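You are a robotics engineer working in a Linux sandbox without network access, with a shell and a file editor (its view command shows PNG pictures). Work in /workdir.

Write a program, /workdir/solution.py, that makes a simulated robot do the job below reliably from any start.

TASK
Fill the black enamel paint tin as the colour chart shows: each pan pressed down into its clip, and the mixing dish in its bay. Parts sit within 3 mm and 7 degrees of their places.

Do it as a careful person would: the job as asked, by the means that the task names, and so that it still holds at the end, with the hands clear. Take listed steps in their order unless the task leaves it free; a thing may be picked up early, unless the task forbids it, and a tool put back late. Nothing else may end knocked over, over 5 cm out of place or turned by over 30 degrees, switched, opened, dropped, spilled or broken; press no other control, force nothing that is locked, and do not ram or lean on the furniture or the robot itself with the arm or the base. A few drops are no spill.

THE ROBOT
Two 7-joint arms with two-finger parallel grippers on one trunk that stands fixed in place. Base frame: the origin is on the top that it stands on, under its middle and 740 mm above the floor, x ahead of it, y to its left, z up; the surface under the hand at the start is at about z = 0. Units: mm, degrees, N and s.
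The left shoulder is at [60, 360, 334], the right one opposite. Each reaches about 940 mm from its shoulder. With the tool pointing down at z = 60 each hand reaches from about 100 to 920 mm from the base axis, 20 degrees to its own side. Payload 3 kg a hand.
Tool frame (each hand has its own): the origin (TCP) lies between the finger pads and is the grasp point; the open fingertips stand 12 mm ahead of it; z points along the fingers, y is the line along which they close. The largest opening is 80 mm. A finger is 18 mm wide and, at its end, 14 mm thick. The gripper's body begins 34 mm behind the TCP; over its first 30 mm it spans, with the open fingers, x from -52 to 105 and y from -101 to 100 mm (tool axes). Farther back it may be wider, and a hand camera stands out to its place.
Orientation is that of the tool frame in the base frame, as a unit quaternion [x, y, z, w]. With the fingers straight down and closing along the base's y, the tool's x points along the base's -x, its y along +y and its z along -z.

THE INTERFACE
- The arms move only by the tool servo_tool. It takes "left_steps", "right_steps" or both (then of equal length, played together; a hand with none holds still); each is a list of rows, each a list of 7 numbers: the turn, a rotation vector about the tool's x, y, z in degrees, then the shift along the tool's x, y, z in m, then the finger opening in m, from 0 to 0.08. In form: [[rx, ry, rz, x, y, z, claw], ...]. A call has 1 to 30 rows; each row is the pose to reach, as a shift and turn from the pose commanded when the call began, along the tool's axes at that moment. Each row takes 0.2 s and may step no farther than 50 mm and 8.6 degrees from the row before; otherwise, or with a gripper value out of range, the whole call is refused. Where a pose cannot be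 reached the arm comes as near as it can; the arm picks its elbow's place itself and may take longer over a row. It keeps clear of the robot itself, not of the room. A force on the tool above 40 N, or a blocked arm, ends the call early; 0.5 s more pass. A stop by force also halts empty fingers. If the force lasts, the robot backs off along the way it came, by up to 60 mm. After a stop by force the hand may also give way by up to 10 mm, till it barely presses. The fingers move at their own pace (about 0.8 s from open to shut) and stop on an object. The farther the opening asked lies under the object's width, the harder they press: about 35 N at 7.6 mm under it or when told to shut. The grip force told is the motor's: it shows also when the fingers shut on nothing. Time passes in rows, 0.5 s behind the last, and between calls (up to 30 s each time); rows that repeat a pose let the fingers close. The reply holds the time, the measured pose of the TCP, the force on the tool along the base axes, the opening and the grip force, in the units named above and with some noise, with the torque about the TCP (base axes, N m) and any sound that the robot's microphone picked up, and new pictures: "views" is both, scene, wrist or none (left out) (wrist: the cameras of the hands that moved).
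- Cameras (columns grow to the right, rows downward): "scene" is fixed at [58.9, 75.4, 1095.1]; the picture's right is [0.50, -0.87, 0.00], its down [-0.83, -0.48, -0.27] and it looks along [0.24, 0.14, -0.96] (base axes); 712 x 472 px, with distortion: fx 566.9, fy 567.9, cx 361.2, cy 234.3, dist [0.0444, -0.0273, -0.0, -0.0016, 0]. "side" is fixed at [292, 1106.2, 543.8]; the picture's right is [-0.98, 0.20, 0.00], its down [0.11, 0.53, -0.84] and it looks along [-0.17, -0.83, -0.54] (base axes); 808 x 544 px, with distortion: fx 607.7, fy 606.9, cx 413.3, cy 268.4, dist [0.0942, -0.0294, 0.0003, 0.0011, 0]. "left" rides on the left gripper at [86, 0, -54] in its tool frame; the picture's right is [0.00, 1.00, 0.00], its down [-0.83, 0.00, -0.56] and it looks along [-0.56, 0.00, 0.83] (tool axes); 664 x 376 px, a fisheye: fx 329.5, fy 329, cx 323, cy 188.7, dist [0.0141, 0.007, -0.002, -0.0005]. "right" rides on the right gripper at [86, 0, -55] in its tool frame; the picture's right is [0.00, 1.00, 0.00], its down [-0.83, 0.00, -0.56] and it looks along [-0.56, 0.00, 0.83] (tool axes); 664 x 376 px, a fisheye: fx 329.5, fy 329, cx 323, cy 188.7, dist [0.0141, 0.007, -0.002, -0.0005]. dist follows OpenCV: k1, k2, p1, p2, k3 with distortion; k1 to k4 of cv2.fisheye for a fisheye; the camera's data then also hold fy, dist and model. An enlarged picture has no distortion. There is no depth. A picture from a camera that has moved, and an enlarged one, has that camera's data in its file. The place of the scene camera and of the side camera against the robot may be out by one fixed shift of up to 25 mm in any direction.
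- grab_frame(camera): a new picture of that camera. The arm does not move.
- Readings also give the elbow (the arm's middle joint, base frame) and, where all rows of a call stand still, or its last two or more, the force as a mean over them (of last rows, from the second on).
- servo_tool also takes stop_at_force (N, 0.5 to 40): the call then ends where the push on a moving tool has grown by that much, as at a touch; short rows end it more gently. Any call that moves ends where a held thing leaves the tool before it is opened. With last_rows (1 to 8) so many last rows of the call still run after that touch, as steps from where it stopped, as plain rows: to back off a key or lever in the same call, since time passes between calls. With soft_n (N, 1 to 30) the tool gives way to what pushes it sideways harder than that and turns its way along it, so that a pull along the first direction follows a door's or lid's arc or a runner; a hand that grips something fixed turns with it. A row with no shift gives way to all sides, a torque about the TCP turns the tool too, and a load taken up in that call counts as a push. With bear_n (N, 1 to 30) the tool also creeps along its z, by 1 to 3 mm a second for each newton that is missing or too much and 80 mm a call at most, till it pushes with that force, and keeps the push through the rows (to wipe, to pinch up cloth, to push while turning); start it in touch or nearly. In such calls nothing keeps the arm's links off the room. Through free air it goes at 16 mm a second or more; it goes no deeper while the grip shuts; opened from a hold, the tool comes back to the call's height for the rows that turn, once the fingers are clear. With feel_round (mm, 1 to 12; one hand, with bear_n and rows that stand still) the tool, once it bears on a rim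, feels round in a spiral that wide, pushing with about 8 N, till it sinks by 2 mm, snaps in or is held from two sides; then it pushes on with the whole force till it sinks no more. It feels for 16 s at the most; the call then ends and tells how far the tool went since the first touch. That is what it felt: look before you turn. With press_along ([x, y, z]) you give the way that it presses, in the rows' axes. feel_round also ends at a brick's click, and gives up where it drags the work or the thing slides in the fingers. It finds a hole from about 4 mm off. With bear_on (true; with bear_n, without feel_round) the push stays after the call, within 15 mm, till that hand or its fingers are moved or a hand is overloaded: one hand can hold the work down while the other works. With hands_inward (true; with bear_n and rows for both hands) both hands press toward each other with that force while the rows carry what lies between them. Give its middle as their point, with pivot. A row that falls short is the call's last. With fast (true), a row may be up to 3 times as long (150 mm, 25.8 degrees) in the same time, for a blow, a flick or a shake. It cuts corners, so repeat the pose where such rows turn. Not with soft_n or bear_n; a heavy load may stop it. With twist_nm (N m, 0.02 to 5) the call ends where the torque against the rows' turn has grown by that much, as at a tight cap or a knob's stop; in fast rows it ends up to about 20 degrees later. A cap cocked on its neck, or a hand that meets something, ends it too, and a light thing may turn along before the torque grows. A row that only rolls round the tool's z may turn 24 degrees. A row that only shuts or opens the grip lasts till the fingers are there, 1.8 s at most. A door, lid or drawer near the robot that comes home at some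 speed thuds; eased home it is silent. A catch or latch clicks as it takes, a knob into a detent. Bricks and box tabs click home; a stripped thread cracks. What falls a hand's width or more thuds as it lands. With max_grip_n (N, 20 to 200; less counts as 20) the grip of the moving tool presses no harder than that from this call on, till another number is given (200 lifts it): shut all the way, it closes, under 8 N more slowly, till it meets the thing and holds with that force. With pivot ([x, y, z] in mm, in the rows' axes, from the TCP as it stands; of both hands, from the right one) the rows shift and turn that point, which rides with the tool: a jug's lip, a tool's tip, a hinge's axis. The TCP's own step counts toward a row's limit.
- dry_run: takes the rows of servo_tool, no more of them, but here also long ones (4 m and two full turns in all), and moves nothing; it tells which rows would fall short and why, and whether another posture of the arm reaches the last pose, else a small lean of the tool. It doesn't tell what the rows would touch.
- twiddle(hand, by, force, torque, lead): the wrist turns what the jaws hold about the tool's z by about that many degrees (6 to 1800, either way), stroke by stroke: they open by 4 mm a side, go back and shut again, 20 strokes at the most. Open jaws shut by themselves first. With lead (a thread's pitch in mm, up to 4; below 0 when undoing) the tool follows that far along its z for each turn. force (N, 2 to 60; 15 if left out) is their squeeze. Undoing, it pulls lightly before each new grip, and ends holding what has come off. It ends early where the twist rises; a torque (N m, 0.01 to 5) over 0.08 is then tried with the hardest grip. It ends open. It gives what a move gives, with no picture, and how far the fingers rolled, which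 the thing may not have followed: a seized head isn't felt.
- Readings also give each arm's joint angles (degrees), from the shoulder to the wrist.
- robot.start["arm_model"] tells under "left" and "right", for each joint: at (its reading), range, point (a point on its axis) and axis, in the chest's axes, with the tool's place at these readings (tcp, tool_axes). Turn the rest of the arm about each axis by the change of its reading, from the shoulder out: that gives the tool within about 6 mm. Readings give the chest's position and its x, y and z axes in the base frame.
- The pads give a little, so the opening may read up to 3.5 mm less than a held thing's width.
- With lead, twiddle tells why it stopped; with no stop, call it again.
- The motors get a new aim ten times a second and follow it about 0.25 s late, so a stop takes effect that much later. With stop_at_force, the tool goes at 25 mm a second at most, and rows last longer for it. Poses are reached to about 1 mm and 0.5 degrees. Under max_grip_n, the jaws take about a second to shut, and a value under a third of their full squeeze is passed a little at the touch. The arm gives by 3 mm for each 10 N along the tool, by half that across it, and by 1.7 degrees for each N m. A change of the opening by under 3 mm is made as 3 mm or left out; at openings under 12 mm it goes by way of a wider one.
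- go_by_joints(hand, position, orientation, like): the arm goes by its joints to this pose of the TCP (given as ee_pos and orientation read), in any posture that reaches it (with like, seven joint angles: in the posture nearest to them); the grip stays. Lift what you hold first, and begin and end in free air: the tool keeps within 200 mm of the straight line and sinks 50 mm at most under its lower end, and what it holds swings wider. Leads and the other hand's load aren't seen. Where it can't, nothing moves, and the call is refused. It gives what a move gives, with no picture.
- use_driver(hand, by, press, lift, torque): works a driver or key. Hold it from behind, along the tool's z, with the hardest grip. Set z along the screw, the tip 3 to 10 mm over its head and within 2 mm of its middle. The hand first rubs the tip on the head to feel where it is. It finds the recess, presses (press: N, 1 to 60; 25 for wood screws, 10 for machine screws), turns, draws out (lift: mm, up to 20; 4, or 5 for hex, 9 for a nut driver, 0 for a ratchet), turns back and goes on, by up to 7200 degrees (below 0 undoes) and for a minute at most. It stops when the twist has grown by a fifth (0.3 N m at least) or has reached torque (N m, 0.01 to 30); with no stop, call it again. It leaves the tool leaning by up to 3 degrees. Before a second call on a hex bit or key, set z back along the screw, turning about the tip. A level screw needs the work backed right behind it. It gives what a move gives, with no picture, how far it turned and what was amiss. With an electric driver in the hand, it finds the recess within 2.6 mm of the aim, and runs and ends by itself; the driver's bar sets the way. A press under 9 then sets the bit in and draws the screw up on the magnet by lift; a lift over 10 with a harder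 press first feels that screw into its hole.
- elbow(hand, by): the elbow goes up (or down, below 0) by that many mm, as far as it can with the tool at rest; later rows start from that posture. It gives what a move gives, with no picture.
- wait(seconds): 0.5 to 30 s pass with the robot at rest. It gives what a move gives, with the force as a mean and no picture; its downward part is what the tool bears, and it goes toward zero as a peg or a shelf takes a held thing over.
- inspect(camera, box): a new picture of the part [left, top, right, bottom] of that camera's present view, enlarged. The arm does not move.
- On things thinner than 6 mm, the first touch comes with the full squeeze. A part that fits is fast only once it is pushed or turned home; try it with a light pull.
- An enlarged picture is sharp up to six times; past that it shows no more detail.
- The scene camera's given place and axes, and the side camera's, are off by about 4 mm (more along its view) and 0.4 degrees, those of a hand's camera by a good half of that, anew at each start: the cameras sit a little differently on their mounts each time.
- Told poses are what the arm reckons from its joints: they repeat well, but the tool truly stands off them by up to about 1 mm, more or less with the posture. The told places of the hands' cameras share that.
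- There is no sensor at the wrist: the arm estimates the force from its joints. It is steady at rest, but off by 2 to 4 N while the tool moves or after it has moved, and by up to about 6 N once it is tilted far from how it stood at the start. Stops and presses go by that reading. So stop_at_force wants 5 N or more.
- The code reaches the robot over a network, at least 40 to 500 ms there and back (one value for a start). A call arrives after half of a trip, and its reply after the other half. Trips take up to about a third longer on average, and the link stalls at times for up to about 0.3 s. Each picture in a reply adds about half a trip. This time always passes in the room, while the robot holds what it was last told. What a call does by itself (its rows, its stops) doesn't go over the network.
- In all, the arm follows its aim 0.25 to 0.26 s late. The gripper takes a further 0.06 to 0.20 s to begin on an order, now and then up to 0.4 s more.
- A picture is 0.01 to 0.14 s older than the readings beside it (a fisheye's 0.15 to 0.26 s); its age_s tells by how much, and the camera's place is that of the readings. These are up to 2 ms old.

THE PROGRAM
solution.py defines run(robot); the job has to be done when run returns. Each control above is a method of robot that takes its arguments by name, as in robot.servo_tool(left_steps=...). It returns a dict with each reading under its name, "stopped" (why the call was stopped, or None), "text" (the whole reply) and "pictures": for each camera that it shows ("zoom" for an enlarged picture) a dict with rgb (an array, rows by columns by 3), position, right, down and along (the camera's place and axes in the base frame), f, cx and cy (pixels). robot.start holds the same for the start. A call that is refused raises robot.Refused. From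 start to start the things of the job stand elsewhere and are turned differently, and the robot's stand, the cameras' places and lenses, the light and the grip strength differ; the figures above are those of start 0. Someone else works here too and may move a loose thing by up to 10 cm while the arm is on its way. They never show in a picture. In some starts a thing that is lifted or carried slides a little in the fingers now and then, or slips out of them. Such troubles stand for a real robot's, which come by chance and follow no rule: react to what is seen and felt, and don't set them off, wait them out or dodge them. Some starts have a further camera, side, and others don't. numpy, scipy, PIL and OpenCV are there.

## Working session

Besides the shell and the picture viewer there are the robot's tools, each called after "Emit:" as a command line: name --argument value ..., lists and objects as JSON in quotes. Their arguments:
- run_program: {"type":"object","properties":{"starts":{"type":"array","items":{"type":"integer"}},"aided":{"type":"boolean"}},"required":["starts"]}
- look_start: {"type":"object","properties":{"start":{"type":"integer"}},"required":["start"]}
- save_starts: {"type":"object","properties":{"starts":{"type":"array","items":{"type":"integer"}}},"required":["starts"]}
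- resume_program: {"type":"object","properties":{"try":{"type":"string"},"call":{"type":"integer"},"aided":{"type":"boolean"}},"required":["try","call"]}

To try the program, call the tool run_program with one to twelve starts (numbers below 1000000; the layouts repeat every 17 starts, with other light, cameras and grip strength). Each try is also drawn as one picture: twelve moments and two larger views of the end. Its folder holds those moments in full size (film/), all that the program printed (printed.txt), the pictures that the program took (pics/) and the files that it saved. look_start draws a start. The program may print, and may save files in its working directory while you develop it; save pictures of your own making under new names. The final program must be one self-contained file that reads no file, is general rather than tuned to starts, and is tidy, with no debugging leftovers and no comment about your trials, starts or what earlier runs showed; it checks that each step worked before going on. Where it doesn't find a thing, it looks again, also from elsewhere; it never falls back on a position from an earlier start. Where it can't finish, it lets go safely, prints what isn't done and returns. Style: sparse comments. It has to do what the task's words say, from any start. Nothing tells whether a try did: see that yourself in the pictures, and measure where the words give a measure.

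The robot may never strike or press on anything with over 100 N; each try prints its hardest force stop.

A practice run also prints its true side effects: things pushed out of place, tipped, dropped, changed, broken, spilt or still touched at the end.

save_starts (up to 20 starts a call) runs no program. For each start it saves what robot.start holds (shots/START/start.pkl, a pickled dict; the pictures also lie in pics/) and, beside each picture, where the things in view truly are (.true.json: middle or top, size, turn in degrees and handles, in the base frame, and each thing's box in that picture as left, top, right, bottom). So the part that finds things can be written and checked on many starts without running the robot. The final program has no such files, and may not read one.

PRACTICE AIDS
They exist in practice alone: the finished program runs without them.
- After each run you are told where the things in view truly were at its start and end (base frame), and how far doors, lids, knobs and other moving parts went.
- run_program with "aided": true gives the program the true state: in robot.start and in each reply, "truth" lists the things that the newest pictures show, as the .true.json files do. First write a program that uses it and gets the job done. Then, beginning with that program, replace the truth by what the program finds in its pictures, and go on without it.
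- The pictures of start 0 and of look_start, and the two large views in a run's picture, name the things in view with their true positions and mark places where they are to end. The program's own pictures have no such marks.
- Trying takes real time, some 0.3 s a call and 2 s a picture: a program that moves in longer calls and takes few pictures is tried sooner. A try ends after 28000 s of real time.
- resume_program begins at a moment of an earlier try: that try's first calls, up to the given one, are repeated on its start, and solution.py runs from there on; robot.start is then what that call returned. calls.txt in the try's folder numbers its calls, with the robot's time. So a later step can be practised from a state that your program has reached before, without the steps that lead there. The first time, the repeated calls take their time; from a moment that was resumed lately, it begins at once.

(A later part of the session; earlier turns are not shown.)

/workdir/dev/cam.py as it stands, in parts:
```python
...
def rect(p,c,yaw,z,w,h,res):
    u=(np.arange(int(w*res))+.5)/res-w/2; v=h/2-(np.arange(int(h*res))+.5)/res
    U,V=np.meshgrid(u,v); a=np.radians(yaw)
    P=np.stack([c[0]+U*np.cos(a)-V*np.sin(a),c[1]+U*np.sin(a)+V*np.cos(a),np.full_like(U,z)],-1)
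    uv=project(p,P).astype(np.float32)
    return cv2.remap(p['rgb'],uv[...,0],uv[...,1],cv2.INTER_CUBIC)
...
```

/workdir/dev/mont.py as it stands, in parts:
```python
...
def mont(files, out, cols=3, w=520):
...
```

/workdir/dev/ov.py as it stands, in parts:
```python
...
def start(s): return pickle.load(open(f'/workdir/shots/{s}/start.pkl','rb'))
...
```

```bash
cd /workdir && cat src/00_head.py src/10_body.py src/20_room.py
```

```text
"""Fills the paint tin as the colour chart shows. Units: mm, degrees, N; all places in the base frame."""
from dataclasses import dataclass, field
from itertools import product

import cv2
import numpy as np
from scipy import ndimage
from scipy.optimize import linear_sum_assignment
from scipy.spatial.transform import Rotation

UP = np.array([0.0, 0.0, 1.0])


def turn(axis, angle):
    return Rotation.from_euler(axis, angle, degrees=True).as_matrix()


def pointing_down(yaw, lean=0.0, roll=0.0):
    """Tool axes that close along yaw + 90; a positive lean lifts the hand's camera."""
    return turn('z', yaw) @ np.diag([-1.0, 1.0, -1.0]) @ turn('y', lean) @ turn('x', roll)


def yaw_of(R):
    return np.degrees(np.arctan2(R[1, 0], R[0, 0]))


def wrap(angle, period=360.0):
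    return (angle + period / 2) % period - period / 2


def norm(v):
    return np.linalg.norm(v, axis=-1)


# ---------------------------------------------------------------- the robot's shape and reach

def beads(a, b, radius, gap=0.8):
    a, b = np.array(a, float), np.array(b, float)
    count = int(np.ceil(norm(b - a) / (gap * radius))) + 1
    return [[*p, radius] for p in np.linspace(a, b, count)]


# Links 1 to 6 as capsules, with the arm stretched straight up from its foot.
LINKS = [
    (1, (0, 0, 170), (0, 0, 250), 58), (1, (0, -20, 270), (0, -72, 333), 57),
    (2, (0, 20, 333), (0, 72, 333), 57), (2, (0, 45, 385), (0, 0, 445), 56), (2, (0, 0, 490), (0, 0, 490), 57),
    (3, (0, 0, 535), (0, 0, 575), 57), (3, (40, 30, 612), (82, 56, 649), 55),
    (4, (82, -56, 649), (40, -30, 688), 55), (4, (0, 0, 725), (0, 0, 765), 56),
    (5, (0, 0, 800), (0, 25, 835), 54), (5, (0, 65, 875), (0, 92, 985), 36), (5, (0, 40, 1033), (0, 82, 1033), 48),
    (6, (0, 0, 1033), (-45, 0, 1033), 47), (6, (-88, 0, 995), (-88, 0, 1045), 47)]
HAND = np.array(
    beads((0, 0, -165), (0, 0, -135), 45) + beads((0, -62, -128), (0, 62, -128), 33)
    + beads((0, -72, -92), (0, 72, -92), 29) + beads((0, -80, -68), (0, 80, -68), 23)
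    + beads((0, -85, -52), (0, 85, -52), 18) + beads((-10, -93, -43), (-10, 93, -43), 9, 2.5)
    + beads((10, -93, -43), (10, 93, -43), 9, 2.5) + [[0, y, -108, 18] for y in (-88, 88)]
    + [[-45, y, z, 8] for y in (-8, 8) for z in (-55, -68, -80)]
    + beads((40, 0, -95), (72, 0, -80), 9) + [[92, 0, -69, 21]])
FINGER = np.array(
    [[x, y, z, 1] for x, z in ((-5.5, 11), (0, 11), (5.5, 11), (-8.3, 8), (8.3, 8), (-8.3, -6), (8.3, -6))
     for y in (1, 7.5, 14)] + [[x, 14, -13, 6] for x in (-4, 4)] + [[0, 17, -27, 11]], float)


def hand_balls(opening):
    finger = FINGER + [0, opening / 2, 0, 0]
    return np.concatenate([HAND, finger, finger * [1, -1, 1, 1]])


class Solid:
    """A box with rounded upright edges."""

    def __init__(self, centre, size, R=np.eye(3), rounding=0.0, margin=0.0):
        self.centre, self.half, self.R = np.array(centre, float), np.array(size) / 2, R
        self.rounding, self.margin = rounding, margin

    def distance(self, points):
        d = np.abs((points - self.centre) @ self.R) - self.half + [self.rounding, self.rounding, 0]
        flat = norm(np.maximum(d[..., :2], 0)) + np.minimum(d[..., :2].max(-1), 0) - self.rounding
        outside = np.hypot(np.maximum(flat, 0), np.maximum(d[..., 2], 0))
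        return outside + np.minimum(np.maximum(flat, d[..., 2]), 0) - self.margin


class Arm:
    def __init__(self, name, model, chest):
        self.name = name
        self.low, self.high = np.array(model['range'], float).T
        self.points = np.array(model['point']) + chest
        self.axes = np.array(model['axis']) / norm(np.array(model['axis']))[:, None]
        self.tcp = np.array(model['tcp']) + chest
        self.tool_axes = Rotation.from_matrix(np.array(model['tool_axes']).T).as_matrix()
        R, t = self.frames(-np.array([model['at']], float))
        self.tcp, self.tool_axes = R[7][0] @ self.tcp + t[7][0], R[7][0] @ self.tool_axes
        self.points = np.array([R[i][0] @ self.points[i] + t[i][0] for i in range(7)])
        self.axes = np.array([R[i][0] @ self.axes[i] for i in range(7)])
        self.foot = self.points[0] * [1, 1, 0]
        self.sense = np.sign(self.axes[0, 2])
        balls = [(link, ball) for link, a, b, radius in LINKS for ball in beads(a, b, radius)]
        self.link = np.array([link for link, _ in balls])
        self.body = np.array([ball for _, ball in balls]) * [1, self.sense, 1, 1] + [*self.foot, 0]

    def frames(self, q):
        R, t = [np.tile(np.eye(3), (len(q), 1, 1))], [np.zeros((len(q), 3))]
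        for i in range(7):
            step = Rotation.from_rotvec(np.radians(q[:, i, None]) * self.axes[i]).as_matrix()
            t.append(t[-1] + np.einsum('nij,nj->ni', R[-1], self.points[i] - step @ self.points[i]))
            R.append(R[-1] @ step)
        return R, t

    def tool(self, q):
        R, t = self.frames(np.atleast_2d(q))
        return R[7] @ self.tcp + t[7], R[7] @ self.tool_axes

    def balls(self, q):
        R, t = self.frames(q)
        return np.stack([R[link] @ ball[:3] + t[link] for link, ball in zip(self.link, self.body)], 1)

    def slack(self, q):
        return np.minimum(q - self.low, self.high - q)

    def solve(self, place, axes, q, rounds=60, ease=1.0):
        """Damped inverse kinematics for a batch of poses, easing the joints off their limits."""
        q = np.clip(np.array(q, float), self.low + 2, self.high - 2)
        for k in range(rounds + 1):
            R, t = self.frames(q)
            tcp = R[7] @ self.tcp + t[7]
            twist = Rotation.from_matrix(axes @ (R[7] @ self.tool_axes).transpose(0, 2, 1)).as_rotvec()
            error = np.concatenate([place - tcp, 250 * twist], 1)
            if k == rounds:
                return q, (norm(error) < 0.5) & (self.slack(q).min(1) > 1.9)
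            about = np.stack([R[i] @ self.axes[i] for i in range(7)], 1)
            through = np.stack([R[i] @ self.points[i] + t[i] for i in range(7)], 1)
            J = np.radians(np.concatenate([np.cross(about, tcp[:, None] - through), 250 * about], 2))
            away = np.exp((self.low - q) / 7) - np.exp((q - self.high) / 7)
            push = 6 * ease * away * (k < rounds - 8)
            weighted = J / (1 + 30 * away ** 2)[..., None]
            system = J.transpose(0, 2, 1) @ weighted + 0.03 * np.eye(6)
            error -= np.einsum('nji,nj->ni', J, push)
            step = (weighted @ np.linalg.solve(system, error[..., None]))[..., 0] + push
            step *= np.minimum(1, 15 / (np.abs(step).max(1, keepdims=True) + 1e-9))
            q = np.clip(q + step, self.low + 2, self.high - 2)

    def postures(self, place, axes):
        """Joint solutions from several elbow swings; gives them with the index of their pose."""
        place, axes = np.array(place, float), np.array(axes)
        wrist = place - 200 * axes[:, :, 2] - self.foot
        bearing = self.sense * np.degrees(np.arctan2(wrist[:, 1], wrist[:, 0]))
        seeds = []
        for swing in (0, 45, -45, 85, -85):
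            q = np.tile([swing, 15 + abs(swing) / 5, -swing, 140, swing, 35, 0.0], (len(place), 1))
            q[:, 0] = wrap(q[:, 0] + bearing)
            tool = self.tool(q)[1]
            left = Rotation.from_matrix(tool.transpose(0, 2, 1) @ axes).as_quat()
            roll = np.degrees(2 * np.arctan2(left[:, 2], left[:, 3])) * np.sign(self.axes[6] @ self.tool_axes[:, 2])
            middle = (self.low[6] + self.high[6]) / 2
            q[:, 6] = middle + wrap(roll - middle)
            seeds.append(q)
        index = np.tile(np.arange(len(place)), len(seeds))
        q, ok = self.solve(place[index], axes[index], np.concatenate(seeds))
        return q[ok], index[ok]

    def strain(self, q):
        near_limit = (40 * np.exp(-self.slack(q) / 5)).sum(1)
        stretched = 30 * np.exp((27 - q[:, 3]) / 8)
        return near_limit + stretched + (np.abs(q[:, 2]) + np.abs(q[:, 4])) / 25


def fixtures(arms):
    """The camera post and the arms' feet."""
    solids = [Solid((0, 0, 28), (94, 94, 56), rounding=47), Solid((0, 0, 70), (72, 72, 36), rounding=30),
              Solid((-12, 0, 96), (160, 52, 22)), Solid((-85, 0, 540), (50, 50, 900), turn('y', -11), 25)]
    for arm in arms:
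        solids += [Solid(arm.foot + [0, 0, 20], (144, 144, 40), rounding=72),
                   Solid(arm.foot + [0, 0, 70], (130, 130, 140), rounding=65),
                   Solid(arm.foot + [-65, 0, 50], (170, 150, 100), rounding=40),
                   Solid(arm.foot + [-55, 0, 7], (200, 190, 14), rounding=25)]
    return solids


# ---------------------------------------------------------------- obstacles and ways round them

class Room:
    """What the arms must keep clear of."""

    def __init__(self, arms):
        self.arms = arms
        self.solids = {'fixtures': fixtures(arms.values())}
        self.joints = {}
        self.clutter = None

    def clearance(self, arm, q, opening, load=None, ignore=(), other=None):
        """The least distance to anything for each posture, up to 30 mm."""
        place, axes = arm.tool(q)
        hand = hand_balls(opening) if load is None else np.concatenate([hand_balls(opening), load])
        body = arm.balls(q)
        centres = np.concatenate([body, place[:, None] + hand[:, :3] @ axes.transpose(0, 2, 1)], 1)
        radius = np.concatenate([arm.body[:, 3], hand[:, 3]])
        link = np.concatenate([arm.link, np.full(len(hand), 7)])
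        outer = link > 2
        points, size = centres[:, outer].reshape(-1, 3), np.tile(radius[outer] + 2 * (radius[outer] > 5), len(q))
        gap = np.minimum(points[:, 2] - size - 0.5, 30)
        low = np.flatnonzero(points[:, 2] - size < 60)
        for key, solids in self.solids.items():
            for solid in () if key in ignore else solids:
                reach = np.abs(solid.R) @ solid.half + solid.margin + 30
                near = low if solid.centre[2] + reach[2] < 60 else np.arange(len(points))
                near = near[(np.abs(points[near] - solid.centre) < reach + size[near, None]).all(1)]
                gap[near] = np.minimum(gap[near], solid.distance(points[near]) - size[near])
        if self.clutter is not None:
            gap = np.minimum(gap, self.clutter.distance(points) - size)
        gap = gap.reshape(len(q), -1).min(1)

        def between(a, b, b_radius):
            mine = centres[:, a]
            square = (mine ** 2).sum(2)[..., None] + (b ** 2).sum(2)[:, None] - 2 * mine @ b.transpose(0, 2, 1)
            return (np.sqrt(np.maximum(square, 0)) - radius[a, None] - b_radius).min((1, 2))

        big = radius > 5
        gap = np.minimum(gap, between(big & (link >= 5), body[:, arm.link <= 2], arm.body[arm.link <= 2, 3]))
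        forearm = (arm.link > 2) & (arm.body[:, 2] < 950)
        gap = np.minimum(gap, between(big & (link == 7), body[:, forearm], arm.body[forearm, 3]))
        mate = self.mate(arm)
        at = np.array([self.joints[mate.name] if other is None else other], float)
        place, axes = mate.tool(at)
        theirs = np.concatenate([mate.balls(at)[0], place + HAND[:, :3] @ axes[0].T, place])
        return np.minimum(gap, between(big, theirs[None], np.r_[mate.body[:, 3], HAND[:, 3], 55] + 3))

    def shadowed(self, arm, q, lines):
        """Whether the robot or the chart stands in a line of sight, for each posture."""
        mate = self.mate(arm)
        gap = np.min([solid.distance(lines) for key in ('fixtures', 'chart') for solid in self.solids.get(key, ())], 0)
        for who, balls in ((arm, arm.balls(q)), (mate, mate.balls(np.array([self.joints[mate.name]])))):
            gap = np.minimum(gap, (norm(lines[:, :, None] - balls[:, None]) - who.body[:, 3]).min(2))
        return gap.min(1) < 6

    def mate(self, arm):
        return self.arms['left' if arm.name == 'right' else 'right']

    def route(self, arm, start, goal, opening, load=None, ignore=()):
        """Postures to pass from start to goal: level and low if that is clear, else higher, else searched for."""
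        def gaps(q):
            return self.clearance(arm, q, opening, load, ignore)

        ends = np.array([start, goal])
        end_gaps, end_places = gaps(ends), arm.tool(ends)[0]

        def clear(path):
            q = np.concatenate([np.linspace(a, b, int(np.abs(b - a).max() / 1.5) + 2) for a, b in zip(path, path[1:])])
            away = norm(arm.tool(q)[0][:, None] - end_places)
            return (gaps(q) > np.minimum(9, (np.minimum(end_gaps, 9) - 1.5 + away / 12).min(1))).all()

        share = np.linspace(0, 1, int(np.abs(goal - start).max() / 50) + 2)
        even = start + share[:, None] * (goal - start)
        place, axes = arm.tool(even)
        place[:, 2] = np.interp(share, [0, 1], end_places[:, 2])
        for lift in (0, 30, 70, 130, 220):
            q, ok = arm.solve(place + lift * UP, axes, even, 25, 0.3)
            inner = list(np.where(ok[:, None], q, even)[slice(1, -1) if lift == 0 else slice(None)])
            if clear([start, *inner, goal]):
                path = [start, *inner, goal]
                return path[1:] if load is not None and lift == 0 else shorten(path, clear)[1:]
        path = search(arm, start, goal, clear)
        return path and shorten(path, clear)[1:]


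def shorten(path, clear):
    short, i = [path[0]], 0
    while i < len(path) - 1:
        i = next((j for j in range(len(path) - 1, i + 1, -1) if clear([path[i], path[j]])), i + 1)
        short.append(path[i])
    return short


def search(arm, start, goal, clear):
    """Grows a tree of postures from each end until they meet."""
    rng = np.random.default_rng(1)
    weight = np.array([1, 1, 0.7, 0.8, 0.4, 0.4, 0.25])
    trees = [[[start]], [[goal]]]

    def grow(tree, aim, reach):
        branch = min(tree, key=lambda b: norm((b[-1] - aim) * weight))
        share = min(1, reach / (norm((aim - branch[-1]) * weight) + 1e-6))
        step = branch[-1] + share * (aim - branch[-1])
        if not clear([branch[-1], step]):
            return None
        tree.append(branch + [step])
        return tree[-1]

    for k in range(700):
        mine, theirs = trees[k % 2], trees[1 - k % 2]
        aim = start + rng.random() * (goal - start) + rng.normal(size=7) * rng.uniform(8, 45)
        branch = grow(mine, np.clip(aim, arm.low + 4, arm.high - 4), rng.uniform(5, 30))
        while branch and (joined := grow(theirs, branch[-1], 25)):
            if np.allclose(joined[-1], branch[-1]):
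                path = branch + joined[-2::-1]
                return path[::-1] if k % 2 else path
    return None
```

```bash
cd /workdir && cat src/30_camera.py src/60_hand.py dev/survey_main.py dev/hooks.py dev/ov.py dev/build.sh
```

```text
# ---------------------------------------------------------------- pictures

class View:
    """A picture with its camera."""

    def __init__(self, picture, shift=0.0, twist=np.eye(3)):
        self.rgb = np.asarray(picture['rgb'])
        self.origin = np.array(picture['position'], float) + shift
        self.axes = twist @ np.array([picture['right'], picture['down'], picture['along']], float).T
        self.focal = np.array([picture['f'], picture.get('fy', picture['f'])])
        self.middle = np.array([picture['cx'], picture['cy']])
        self.fisheye = picture['dist'] if picture.get('model') == 'fisheye' else None
        self.size = np.array(self.rgb.shape[1::-1])
        self.hidden = np.zeros(self.rgb.shape[:2], np.uint8)

    def pixels(self, points):
        local = (np.asarray(points) - self.origin) @ self.axes
        if self.fisheye is None:
            return local[..., :2] / np.maximum(local[..., 2:], 1e-3) * self.focal + self.middle
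        off = norm(local[..., :2]) + 1e-9
        angle = np.minimum(np.arctan2(off, local[..., 2]), 1.4)
        angle = angle * np.polyval([*self.fisheye[::-1], 1], angle ** 2)
        return local[..., :2] * (angle / off)[..., None] * self.focal + self.middle

    def hide(self, balls):
        """Masks what the balls cover."""
        ring = np.linspace(0, 2 * np.pi, 14)[:, None]
        for ball in balls:
            sight = ball[:3] - self.origin
            if sight @ self.axes[:, 2] > ball[3]:
                across = np.linalg.svd(sight[None])[2][1:] * ball[3]
                outline = self.pixels(ball[:3] + np.cos(ring) * across[0] + np.sin(ring) * across[1])
                cv2.fillPoly(self.hidden, [np.clip(outline, -9999, 9999).astype(np.int32)], 1)

    def sees(self, points):
        at = np.round(self.pixels(points)).clip(-1, self.size).astype(int)
        inside = ((at >= 2) & (at < self.size - 2)).all(-1)
        at = at * inside[..., None]
        return inside & (self.hidden[at[..., 1], at[..., 0]] == 0)

    def sample(self, points, image=None):
        at = self.pixels(points).astype(np.float32)
        image = self.rgb if image is None else image
        return cv2.remap(image, at[..., 0], at[..., 1], cv2.INTER_LINEAR, borderMode=cv2.BORDER_REPLICATE)

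    def ground(self, pixel, height):
        """Where a pixel of an enlarged picture meets a level."""
        sight = self.axes @ np.append((np.asarray(pixel) - self.middle) / self.focal, 1)
        return self.origin + sight * (height - self.origin[2]) / min(sight[2], -0.2)


def sheet(centre, size, pitch, R=np.eye(3)):
    """A grid of points in the x-y plane of a frame."""
    u, v = (np.arange(-side / 2, side / 2 + 1e-6, pitch) for side in size)
    return centre + u[None, :, None] * R[:, 0] + v[:, None, None] * R[:, 1]


# ---------------------------------------------------------------- driving a hand

LENS = np.array([86.0, 0.0, -54.0])
PARKS = [(-80, -15, 0, 100, 0, 95, -45), (-150, -10, 0, 95, 0, 95, -45), (0, -25, 0, 70, 0, 120, -45)]


class Trouble(Exception):
    """A step did not work; the job looks again and goes on."""


class Hand:
    def __init__(self, robot, room, name):
        self.robot, self.room, self.name, self.arm = robot, room, name, room.arms[name]
        self.note(robot.start)
        self.aim = (self.place, self.axes)
        self.asked = min(self.width, 80.0)
        self.load = None
        self.camera = robot.start['pictures'].get(name) or robot.grab_frame(camera=name)['pictures'][name]
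        view = View(self.camera)
        self.mount = (self.axes.T @ (view.origin - self.place), self.axes.T @ view.axes)
        self.lens_shift, self.lens_twist = np.zeros(3), np.eye(3)

    def note(self, reply):
        self.place = np.array(reply[self.name + '_ee_pos'], float)
        self.axes = Rotation.from_quat(reply[self.name + '_orientation']).as_matrix()
        self.width = reply[self.name + '_gripper_width']
        self.force = np.array(reply[self.name + '_ft_force'], float)
        self.joints = self.room.joints[self.name] = np.array(reply[self.name + '_joint angles'], float)
        return reply['stopped']

    def rows(self, place, axes, step):
        shift = self.aim[1].T @ (place - self.aim[0])
        twist = Rotation.from_matrix(self.aim[1].T @ axes).as_rotvec(degrees=True)
        count = int(max(1, np.ceil(norm(shift) / step), np.ceil(norm(twist) / 6)))
        return [np.r_[twist * k / count, shift * k / count / 1000, self.asked / 1000].tolist()
                for k in range(1, count + 1)]

    def reaches(self, place, axes):
        reply = self.robot.dry_run(**{self.name + '_steps': self.rows(place, axes, 15)[-30:]})
        return 'fall short' not in reply['text']

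    def glide(self, place, axes=None, step=12.0, hold=0, **options):
        """A straight move; gives the reason where it was stopped."""
        axes = self.aim[1] if axes is None else axes
        step = max(step, norm(place - self.aim[0]) / (29 - hold))
        rows = self.rows(place, axes, step)
        stopped = self.note(self.robot.servo_tool(**{self.name + '_steps': rows + rows[-1:] * hold}, **options))
        way = place - self.aim[0]
        if stopped:
            place = self.aim[0] + way * ((self.place - self.aim[0]) @ way) / max(way @ way, 1e-6)
        self.aim = (place, axes) if norm(place - self.place) < 6 else (self.place, self.axes)
        return stopped

    def grip(self, opening):
        self.asked = opening
        return self.glide(self.aim[0], hold=2)

    def travel(self, goal, ignore=()):
        """Goes to a posture by a clear way; tells whether it got there."""
        path = self.room.route(self.arm, self.joints, np.array(goal, float), self.width, self.load, ignore)
        for stop in path or ():
            hops = int(np.abs((stop - self.joints) * [1, 1, 1, 1, 0.7, 0.7, 0.3]).max() / 55) + 1
            for q in np.linspace(self.joints, stop, hops + 1)[1:]:
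                (place,), (axes,) = self.arm.tool(q)
                try:
                    reply = self.robot.go_by_joints(hand=self.name, position=place.tolist(), like=q.tolist(),
                                                    orientation=Rotation.from_matrix(axes).as_quat().tolist())
                except self.robot.Refused as refusal:
                    log('refused', self.name, q.round(), refusal)
                    return False
                stopped = self.note(reply)
                self.aim = (self.place, self.axes) if stopped else (place, axes)
                log('hop', self.name, place.round(), q.round(), (self.joints - q).round(), reply['time'], stopped)
                if stopped:
                    raise Trouble(f'the {self.name} arm was stopped: {stopped}')
        return path is not None

    def park(self, posture=PARKS[0]):
        return np.abs(self.joints - posture).max() < 8 or self.travel(posture)

    def picture(self, points=None):
        """A picture of the hand's camera, enlarged to the given points if there are any."""
        if points is None:
            picture = self.robot.grab_frame(camera=self.name)['pictures'][self.name]
        else:
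            whole = View(self.camera)
            whole.origin = self.place + self.axes @ self.mount[0]
            whole.axes = self.axes @ self.mount[1]
            at = whole.pixels(points).reshape(-1, 2)
            low = np.clip(at.min(0), 0, whole.size - 40)
            box = np.r_[low, np.clip(at.max(0), low + 40, whole.size)]
            picture = self.robot.inspect(camera=self.name, box=[int(side) for side in box])['pictures']['zoom']
        view = View(picture, self.axes @ self.lens_shift, self.axes @ self.lens_twist @ self.axes.T)
        finger = np.array([[x, y + self.width / 2, z, 6] for x in (-5, 0, 5) for z in range(8, -36, -4)
                           for y in np.array([3.5, 8, 12]) + np.clip(-0.7 * (z + 5), 0, 12)], float)
        for ball in (finger, finger * [1, -1, 1, 1]):
            view.hide(np.c_[self.place + ball[:, :3] @ self.axes.T, ball[:, 3]])
        keep(self, view, picture)
        return view

    def viewpoints(self, spot, distance, slants=(0, 15, 30, 45), yaws=range(0, 360, 30)):
        """Postures that show a spot, best first."""
        options = list(product(yaws, slants))
        axes = np.array([pointing_down(yaw, 24 - slant) for yaw, slant in options])
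        sight = np.array([turn('z', yaw) @ turn('y', -slant) @ -UP for yaw, slant in options])
        q, index = self.arm.postures(spot - distance * sight - axes @ LENS, axes)
        if not len(q):
            return []
        line = spot - sight[index, None] * np.linspace(25, distance - 30, 20)[:, None]
        blocked = self.room.shadowed(self.arm, q, line)
        cost = (self.arm.strain(q) + np.array(options)[index, 1] / 3 + np.abs(q - self.joints).max(1) / 30)
        clear = (self.room.clearance(self.arm, q, self.width, self.load) > 10) & ~blocked
        return [(cost[k], q[k]) for k in np.argsort(cost) if clear[k]]



def run(robot):
    chest = np.array(robot.start['chest position'])
    arms = {name: Arm(name, robot.start['arm_model'][name], chest) for name in ('left', 'right')}
    room = Room(arms)
    hands = {name: Hand(robot, room, name) for name in arms}
    for hand in hands.values():
        hand.asked = 80.0
        hand.glide(np.array([min(hand.place[0], 440), hand.place[1], 370]), step=40)
    room.solids['unseen'] = [Solid((500, 0, 80), (1200, 3000, 160)), Solid((750, 0, 140), (500, 3000, 280)), Solid((950, 0, 500), (540, 3000, 1000))]
    plan = {'left': [(420, 330), (420, 600), (330, 800), (130, 700), (90, 510), (230, 440)],
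            'right': [(420, 80), (430, -170), (380, -420), (150, -170), (120, 40), (70, 210), (230, 240)]}
    for name, spots in plan.items():
        hand = hands[name]
        t0 = time.time()
        log('park', hands[room.mate(hand.arm).name].park())
        for spot in spots:
            spot = np.array([*spot, 10.])
            for cost, q in hand.viewpoints(spot, 360)[:4]:
                if hand.travel(q):
                    log('spot', spot, round(cost, 1), time.time() - t0)
                    hand.picture()
                    hand.picture(sheet(spot, (300, 300), 150, turn('z', yaw_of(hand.axes))))
                    side = hand.axes[:, 1] * 55
                    qs, ok = hand.arm.solve(hand.place + [side, -side], np.array([hand.axes] * 2), [hand.joints] * 2, 25, .3)
                    gap = np.where(ok, room.clearance(hand.arm, qs, 80) - hand.arm.strain(qs) / 3, -99)
                    hand.travel(qs[gap.argmax()])
                    hand.picture()
                    break
            else:
                log('no view', spot)
import pickle, time
_count = [0]
def log(*a):
    with open('log.txt', 'a') as f: print(*a, file=f)
def keep(hand, view, picture, tag=[None]):
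    _count[0] += 1
    pic = dict(picture); ok, pic['rgb'] = cv2.imencode('.png', np.ascontiguousarray(pic['rgb'][..., ::-1]))
    pickle.dump(dict(pic=pic, hand=hand.name, place=hand.place, axes=hand.axes, width=hand.width, joints=dict(hand.room.joints),
                     origin=view.origin, vaxes=view.axes, hidden=np.packbits(view.hidden)), open(f'k{_count[0]:03d}.pkl', 'wb'))
    log('picture', _count[0], hand.name, 'zoom' if view.fisheye is None else 'whole')
import sys; sys.path.insert(0,'/workdir/dev')
from cam import *
def loadsrc(upto='99'):
    import glob
    ns={'__name__':'sol'}
    import types; m=types.ModuleType('sol'); sys.modules['sol']=m
    src=''.join(open(f).read() for f in sorted(glob.glob('/workdir/src/*.py')) if f.split('/')[-1][:2]<=upto)
    open('/tmp/sol_all.py','w').write(src)
    exec(compile(src,'/tmp/sol_all.py','exec'),m.__dict__); return m
def start(s): return pickle.load(open(f'/workdir/shots/{s}/start.pkl','rb'))
def truth(s):
    th={}
    for c in ['scene','right','left','side']:
        for t in json.load(open(f'/workdir/shots/{s}/pics/000_{c}.true.json'))['things']: th[t['name'].split()[0] if 'pan' in t['name'] else 'tin']=t
    return th
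#!/bin/bash
# dev build: build.sh [extra main file]
cd /workdir; cat src/*.py dev/hooks.py "$@" > solution.py; python3 -m py_compile solution.py && echo built
```

View /workdir/runs/007_start0/film.png

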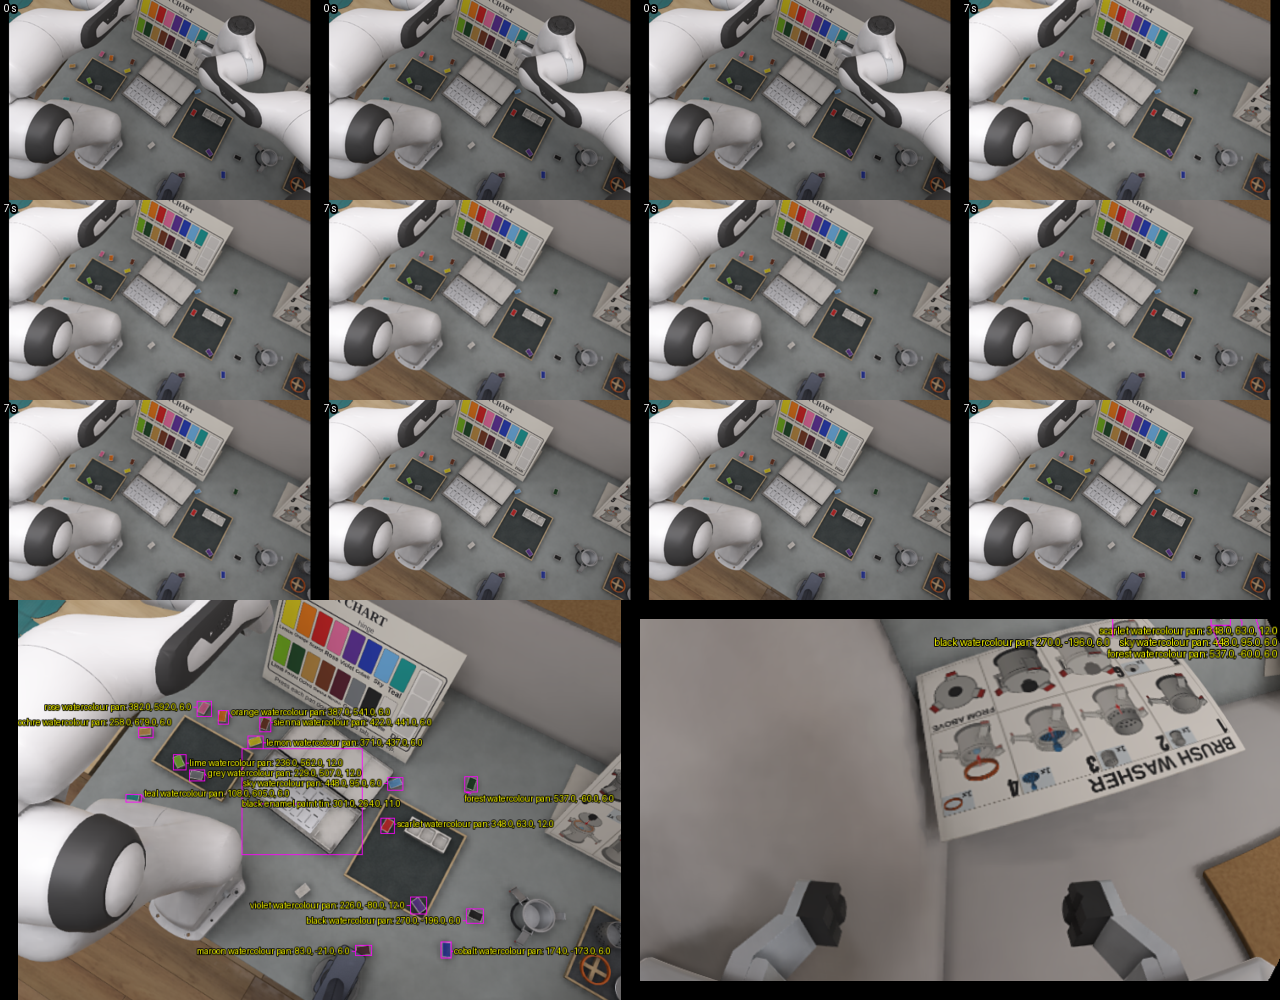

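```bash
cd /workdir && cat runs/007_start0/log.txt runs/007_start0/printed.txt | tail -30; cat dev/cam.py dev/mont.py dev/feas.py
```

```text
hop right [ 603. -306.  440.] [  2.  -3.   4. 106.  -0.  77.  17.] [ 0. -0. -0.  0.  0. -0.  0.] 4.6 None
hop right [ 465. -667.  507.] [-39.  -9.   2. 103.  -0.  86. -14.] [ 9.  1. -0.  1.  1. -2.  5.] 6.7 stopped (right hand): the force on the tool passed its limit at 94 N (the readings are from after the stop); the commanded pose is now the measured one
Traceback (most recent call last):
  File "solution.py", line 495, in run
    log('park', hands[room.mate(hand.arm).name].park())
                ~~~~~~~~~~~~~~~~~~~~~~~~~~~~~~~~~~~~^^
  File "solution.py", line 433, in park
    return np.abs(self.joints - posture).max() < 8 or self.travel(posture)
                                                      ~~~~~~~~~~~^^^^^^^^^
  File "solution.py", line 429, in travel
    raise Trouble(f'the {self.name} arm was stopped: {stopped}')
<run_path>.Trouble: the right arm was stopped: stopped (right hand): the force on the tool passed its limit at 94 N (the readings are from after the stop); the commanded pose is now the measured one
import numpy as np, cv2, pickle, json
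def load(f):
    if f.endswith('.pkl'): return pickle.load(open(f,'rb'))['pic']
    p=json.load(open(f.replace('.png','.json'))); p['rgb']=cv2.imread(f)[...,::-1].copy(); return p
def project(p,P):
    P=np.asarray(P,float); d=P-np.asarray(p['position'])
    x,y,z=d@np.asarray(p['right']),d@np.asarray(p['down']),d@np.asarray(p['along'])
    m=p.get('model'); k=p.get('dist')
    if m=='fisheye':
        r=np.hypot(x,y)+1e-9; t=np.arctan2(r,z); t2=t*t
        s=t*(1+t2*(k[0]+t2*(k[1]+t2*(k[2]+t2*k[3]))))/r; a,b=x*s,y*s
    else:
        z=np.maximum(z,1e-3); a,b=x/z,y/z
        if m=='radial':
            r2=a*a+b*b; r2c=np.minimum(r2,1.2); g=1+r2c*(k[0]+r2c*(k[1]+r2c*k[4]))
            a,b=a*g+2*k[2]*a*b+k[3]*(r2+2*a*a), b*g+k[2]*(r2+2*b*b)+2*k[3]*a*b
    return np.stack([p['cx']+p['f']*a,p['cy']+p.get('fy',p['f'])*b],-1)
def ray(p,uv):
    uv=np.asarray(uv,float); a=(uv[...,0]-p['cx'])/p['f']; b=(uv[...,1]-p['cy'])/p.get('fy',p['f'])
    m=p.get('model'); k=p.get('dist')
    if m=='fisheye':
        td=np.hypot(a,b)+1e-9; t=td.copy()
        for _ in range(8):
            t2=t*t; t=td/(1+t2*(k[0]+t2*(k[1]+t2*(k[2]+t2*k[3]))))
        v=np.stack([a/td*np.sin(t),b/td*np.sin(t),np.cos(t)],-1)
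    elif m=='radial':
        q=cv2.undistortPoints(np.stack([a,b],-1).reshape(-1,1,2),np.eye(3),np.asarray(k,float)).reshape(uv.shape)
        v=np.concatenate([q,np.ones_like(q[...,:1])],-1)
    else: v=np.stack([a,b,np.ones_like(a)],-1)
    v=v@np.array([p['right'],p['down'],p['along']]); return v/np.linalg.norm(v,axis=-1,keepdims=True)
def hit(p,uv,z):
    v=ray(p,uv); c=np.asarray(p['position']); return c+v*((z-c[2])/v[...,2])[...,None]
def tri(obs):
    A=np.zeros((3,3));b=np.zeros(3)
    for p,uv in obs:
        v=ray(p,uv);M=np.eye(3)-np.outer(v,v);A+=M;b+=M@np.asarray(p['position'])
    X=np.linalg.solve(A,b); return X,[np.linalg.norm(np.cross(X-p['position'],ray(p,uv))) for p,uv in obs]
def rect(p,c,yaw,z,w,h,res):
    u=(np.arange(int(w*res))+.5)/res-w/2; v=h/2-(np.arange(int(h*res))+.5)/res
    U,V=np.meshgrid(u,v); a=np.radians(yaw)
    P=np.stack([c[0]+U*np.cos(a)-V*np.sin(a),c[1]+U*np.sin(a)+V*np.cos(a),np.full_like(U,z)],-1)
    uv=project(p,P).astype(np.float32)
    return cv2.remap(p['rgb'],uv[...,0],uv[...,1],cv2.INTER_CUBIC)
def grid(im,w,h,res,step=10):
    im=np.ascontiguousarray(im)
    for x in range(-int(w/2//step)*step,int(w/2)+1,step):
        X=int((x+w/2)*res); cv2.line(im,(X,0),(X,8),(255,0,0),1); 
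        if x%(2*step)==0: cv2.putText(im,str(x),(X-10,20),0,0.35,(255,0,0))
    for y in range(-int(h/2//step)*step,int(h/2)+1,step):
        Y=int((h/2-y)*res); cv2.line(im,(0,Y),(8,Y),(255,0,0),1); cv2.putText(im,str(y),(10,Y+4),0,0.35,(255,0,0))
    return im
def sv(f,im): cv2.imwrite(f,np.ascontiguousarray(im[...,::-1]))
def plane(p,o,ex,ey,w,h,res):
    u=(np.arange(int(w*res))+.5)/res-w/2; v=h/2-(np.arange(int(h*res))+.5)/res
    U,V=np.meshgrid(u,v); P=np.asarray(o)+U[...,None]*ex+V[...,None]*ey
    uv=project(p,P).astype(np.float32)
    return cv2.remap(p['rgb'],uv[...,0],uv[...,1],cv2.INTER_CUBIC)
import sys, cv2, numpy as np
def mont(files, out, cols=3, w=520):
    ims=[cv2.imread(f) if isinstance(f,str) else f for f in files]
    ims=[cv2.resize(i,(w,int(w*i.shape[0]/i.shape[1])),interpolation=cv2.INTER_AREA if w<i.shape[1] else cv2.INTER_CUBIC) for i in ims]
    rows=[]
    for k in range(0,len(ims),cols):
        r=ims[k:k+cols]; H=max(i.shape[0] for i in r)
        row=np.zeros((H,w*cols,3),np.uint8)
        for j,i in enumerate(r):
            row[:i.shape[0],j*w:(j+1)*w]=i
            if isinstance(files[k+j],str): cv2.putText(row,files[k+j].split('/')[-1][:-4],(j*w+4,14),0,0.5,(0,255,255),1)
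        rows.append(row)
    cv2.imwrite(out,np.vstack(rows))
if __name__=='__main__':
    mont(sys.argv[3:],'/workdir/v/t.png',int(sys.argv[1]),int(sys.argv[2]))
import sys; sys.path.insert(0,'/workdir/dev')
from ov import *
import time
S=loadsrc('20')
PAD=np.array([[x,0,z] for x in np.arange(-9,9.1,.5) for z in np.arange(-7,12.1,.5) if abs(x)+z<=18.2])
def grip(c,top,yaw,lean,depth):
    R=S.pointing_down(yaw,lean); P=PAD@R.T; lo=P[:,2].min(); m=P[P[:,2]<lo+depth].mean(0)
    return np.array([c[0]-m[0],c[1]-m[1],top-depth-lo]),R
PARK={'left':[-80,-15,0,100,0,95,-45],'right':[-80,-15,0,100,0,95,-45]}
ORDER='lemon orange scarlet rose violet cobalt sky teal lime forest ochre sienna maroon grey black white'.split()
def options(room,arm,c,top,yaws,leans,depth,opening,ignore,other=None):
    keys=[(y,l) for y in yaws for l in leans]
    poses=[grip(c,top,y,l,depth) for y,l in keys]; P=np.array([p for p,_ in poses]); R=np.array([r for _,r in poses])
    q,i=arm.postures(P,R)
    if not len(q): return []
    g=room.clearance(arm,q,opening,None,ignore,other); ok=g>0; q,i,g=q[ok],i[ok],g[ok]
    if not len(q): return []
    q2,ok=arm.solve(P[i]+12*S.UP-30*R[i][:,:,2],R[i],q,25,.3)
    g2=room.clearance(arm,q2,opening,None,ignore,other); ok&=(g2>0)&(np.abs(q2-q).max(1)<40)
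    return [(keys[k],round(min(a,b)),qq.round()) for k,a,b,qq in zip(i[ok],g[ok],g2[ok],q[ok])]
if __name__=='__main__':
  for s in map(int,sys.argv[1:]):
    st=start(s); th=truth(s); t0=time.time()
    arms={h:S.Arm(h,st['arm_model'][h],np.array(st['chest position'])) for h in ('left','right')}
    room=S.Room(arms); room.joints=PARK
    tin=th['tin']; Rt=S.turn('z',tin['yaw']); ct=np.array(tin['centre'])
    room.solids['tin']=[S.Solid(ct+Rt@[0,63,0],(264,250,21),Rt,8,1)]
    for n,t in th.items():
        if n!='tin': room.solids[n]=[S.Solid(t['centre'],(19,30,12),S.turn('z',t['yaw']),0,1)]
    line=[]
    for k,n in enumerate(ORDER):
        c=ct+Rt@[-106.6+22.15*(k%8),25.3 if k<8 else -25.3,0]
        pl={h:{o[0][1] for o in options(room,a,c,20,[tin['yaw'],tin['yaw']+180],[0,-10,10,-20,20,30,40],6,35,('tin',))} for h,a in arms.items()}
        if not (0 in pl['left'] or 0 in pl['right']): line.append(f"SLOT{k}{ {h[0]:sorted(v) for h,v in pl.items()} }")
        if n not in th: continue
        t=th[n]; top=t['centre'][2]+6
        pk={h:{o[0][1] for o in options(room,a,t['centre'],top,[t['yaw'],t['yaw']+180],[0,-10,10,-20,20,30,40],6,38,(n,))} for h,a in arms.items()}
        if any(pk[h]&pl[h] for h in arms): continue
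        if any(pk.values()): line.append(f'{n}:stage'); continue
        pk={h:{o[0] for o in options(room,a,t['centre'],top,[t['yaw']+90*j for j in range(4)],[0,-10,10,-20,20,30,40,50,55],6,34,(n,),[-160,-15,0,100,0,95,-45])} for h,a in arms.items()}
        line.append(f"{n}{t['centre'][:2]}:"+('wide'+str({h[0]:sorted({l for _,l in v}) for h,v in pk.items()}) if any(pk.values()) else 'NONE'))
    print(s,round(time.time()-t0),'; '.join(line),flush=True)
```

```bash
cd /workdir && ls runs/007_start5/film runs/007_start5/pics; python3 - <<'E'
import cv2,numpy as np
ims=[cv2.imread(f'runs/007_start{s}/film.png')[600:] for s in (5,14)]
cv2.imwrite('v/t.png',np.vstack(ims))
E
tail -1 runs/007_start5/log.txt runs/007_start14/log.txt; python3 dev/mont.py 3 620 $(ls shots/{0,1,2,3,4,5,6,7,8}/pics/000_side.png) ; cp v/t.png v/t2.png;  python3 - <<'E'
import cv2,numpy as np
ims=[cv2.imread(f'runs/007_start{s}/film.png')[600:] for s in (5,14)]
cv2.imwrite('v/t.png',np.vstack(ims))
E
```

```text
runs/007_start5/film:
00_0s.png
01_0s.png
02_0s.png
03_6s.png
04_6s.png
05_6s.png
06_6s.png
07_6s.png
08_6s.png
09_9s.png
10_9s.png
11_9s.png

runs/007_start5/pics:
000_left.json
000_left.png
000_right.json
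000_right.png
000_scene.json
000_scene.png
000_side.json
000_side.pngtail: option used in invalid context -- 1
```

View /workdir/v/t.png

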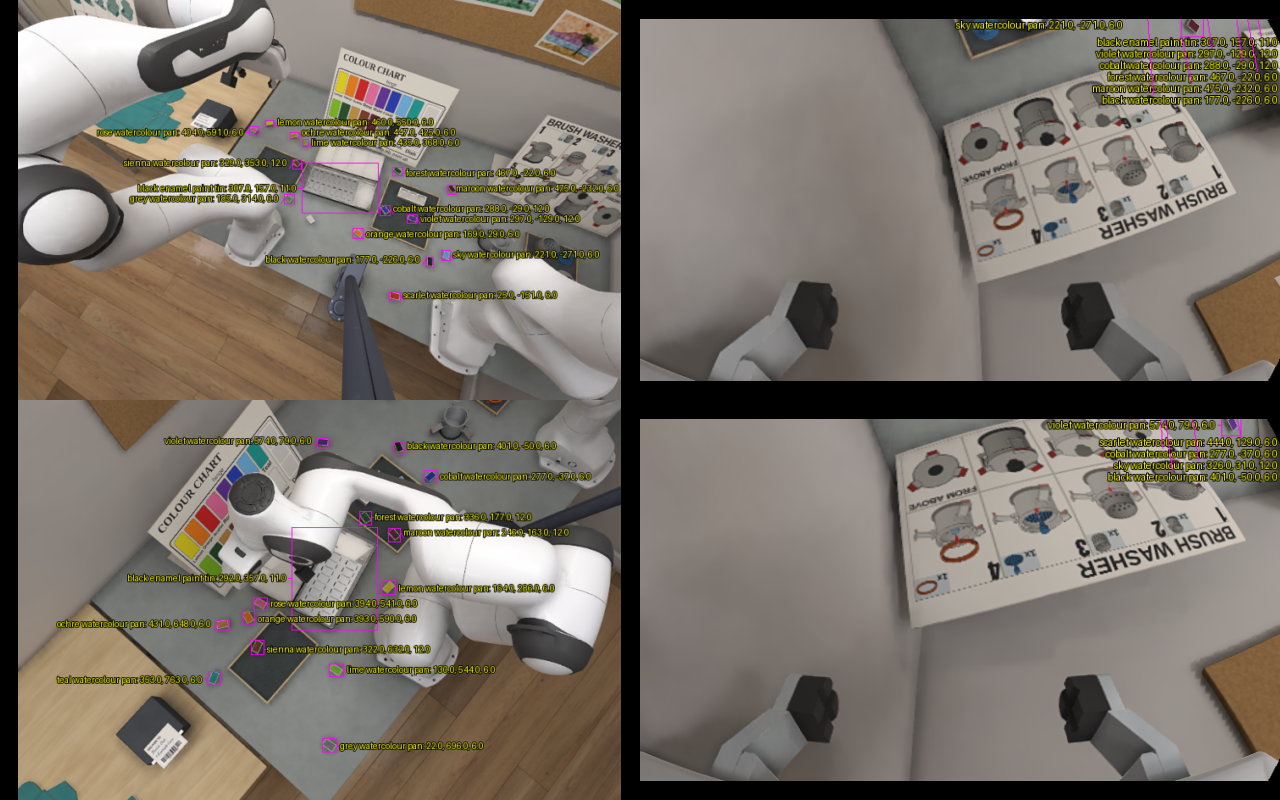

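View /workdir/v/t2.png

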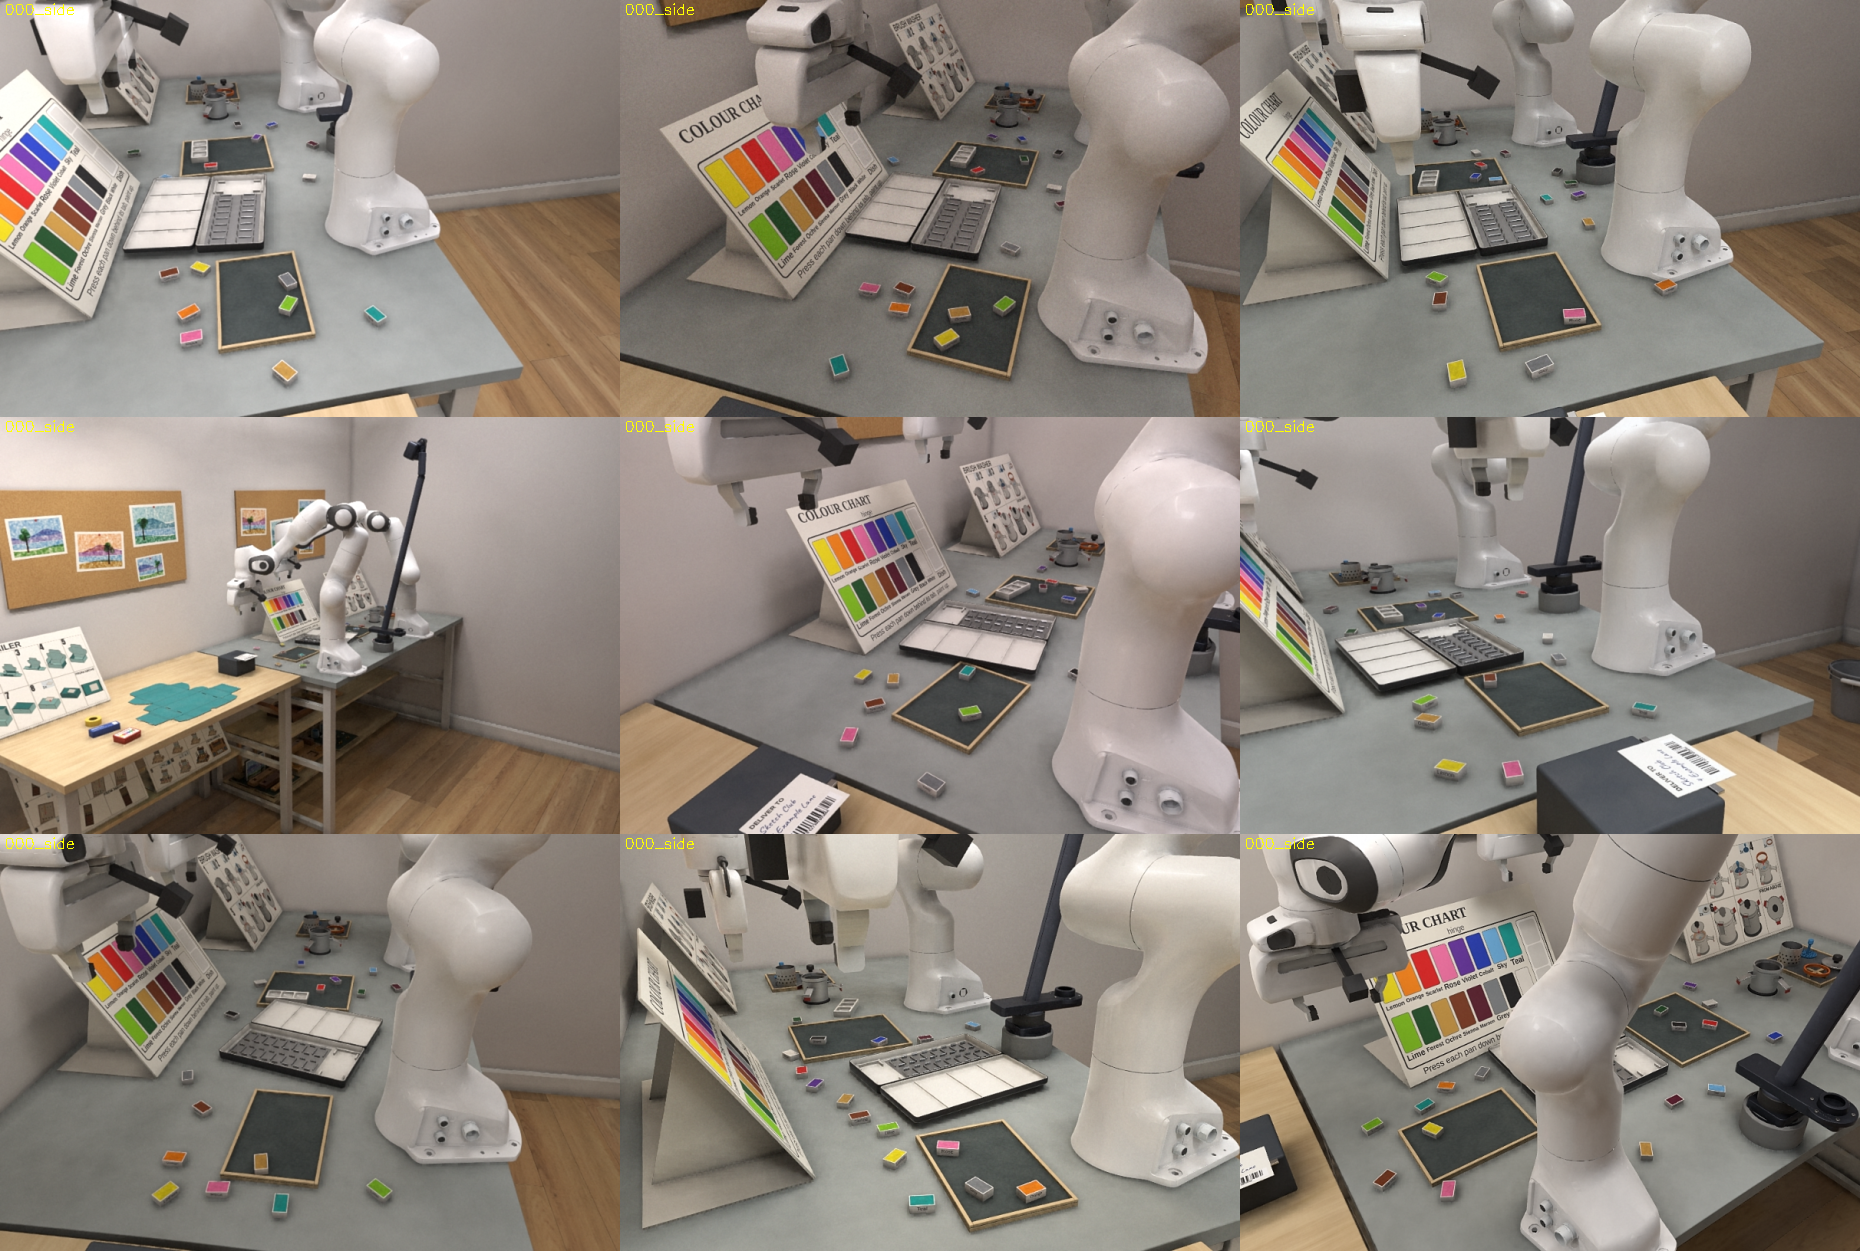

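```bash
cd /workdir && cat > /tmp/a.py <<'E'
import sys; sys.path.insert(0,'dev')
from ov import *
from mont import mont
ims=[]
for s in range(17):
    st=start(s)
    tiles=[]
    for c in ('scene','side'):
        p=st['pictures'][c]
        im=rect(p,(350,100),-90,0,2000,1100,0.22)
        im=np.ascontiguousarray(im)
        # lines
        for y in (-700,-800,800): X=int((1000-(y-100))*.22); cv2.line(im,(X,0),(X,im.shape[0]),(255,0,0),1)
        for x in (0,700): Y=int((550-(x-350))*.22); cv2.line(im,(0,Y),(im.shape[1],Y),(255,0,0),1)
        cv2.putText(im,f'{s}{c}',(4,14),0,.5,(255,255,0),1)
        tiles.append(im[...,::-1])
    ims.append(tiles[1])
mont(ims,'v/t.png',4,440)
E
python3 /tmp/a.py
```

```text
(no output)
```

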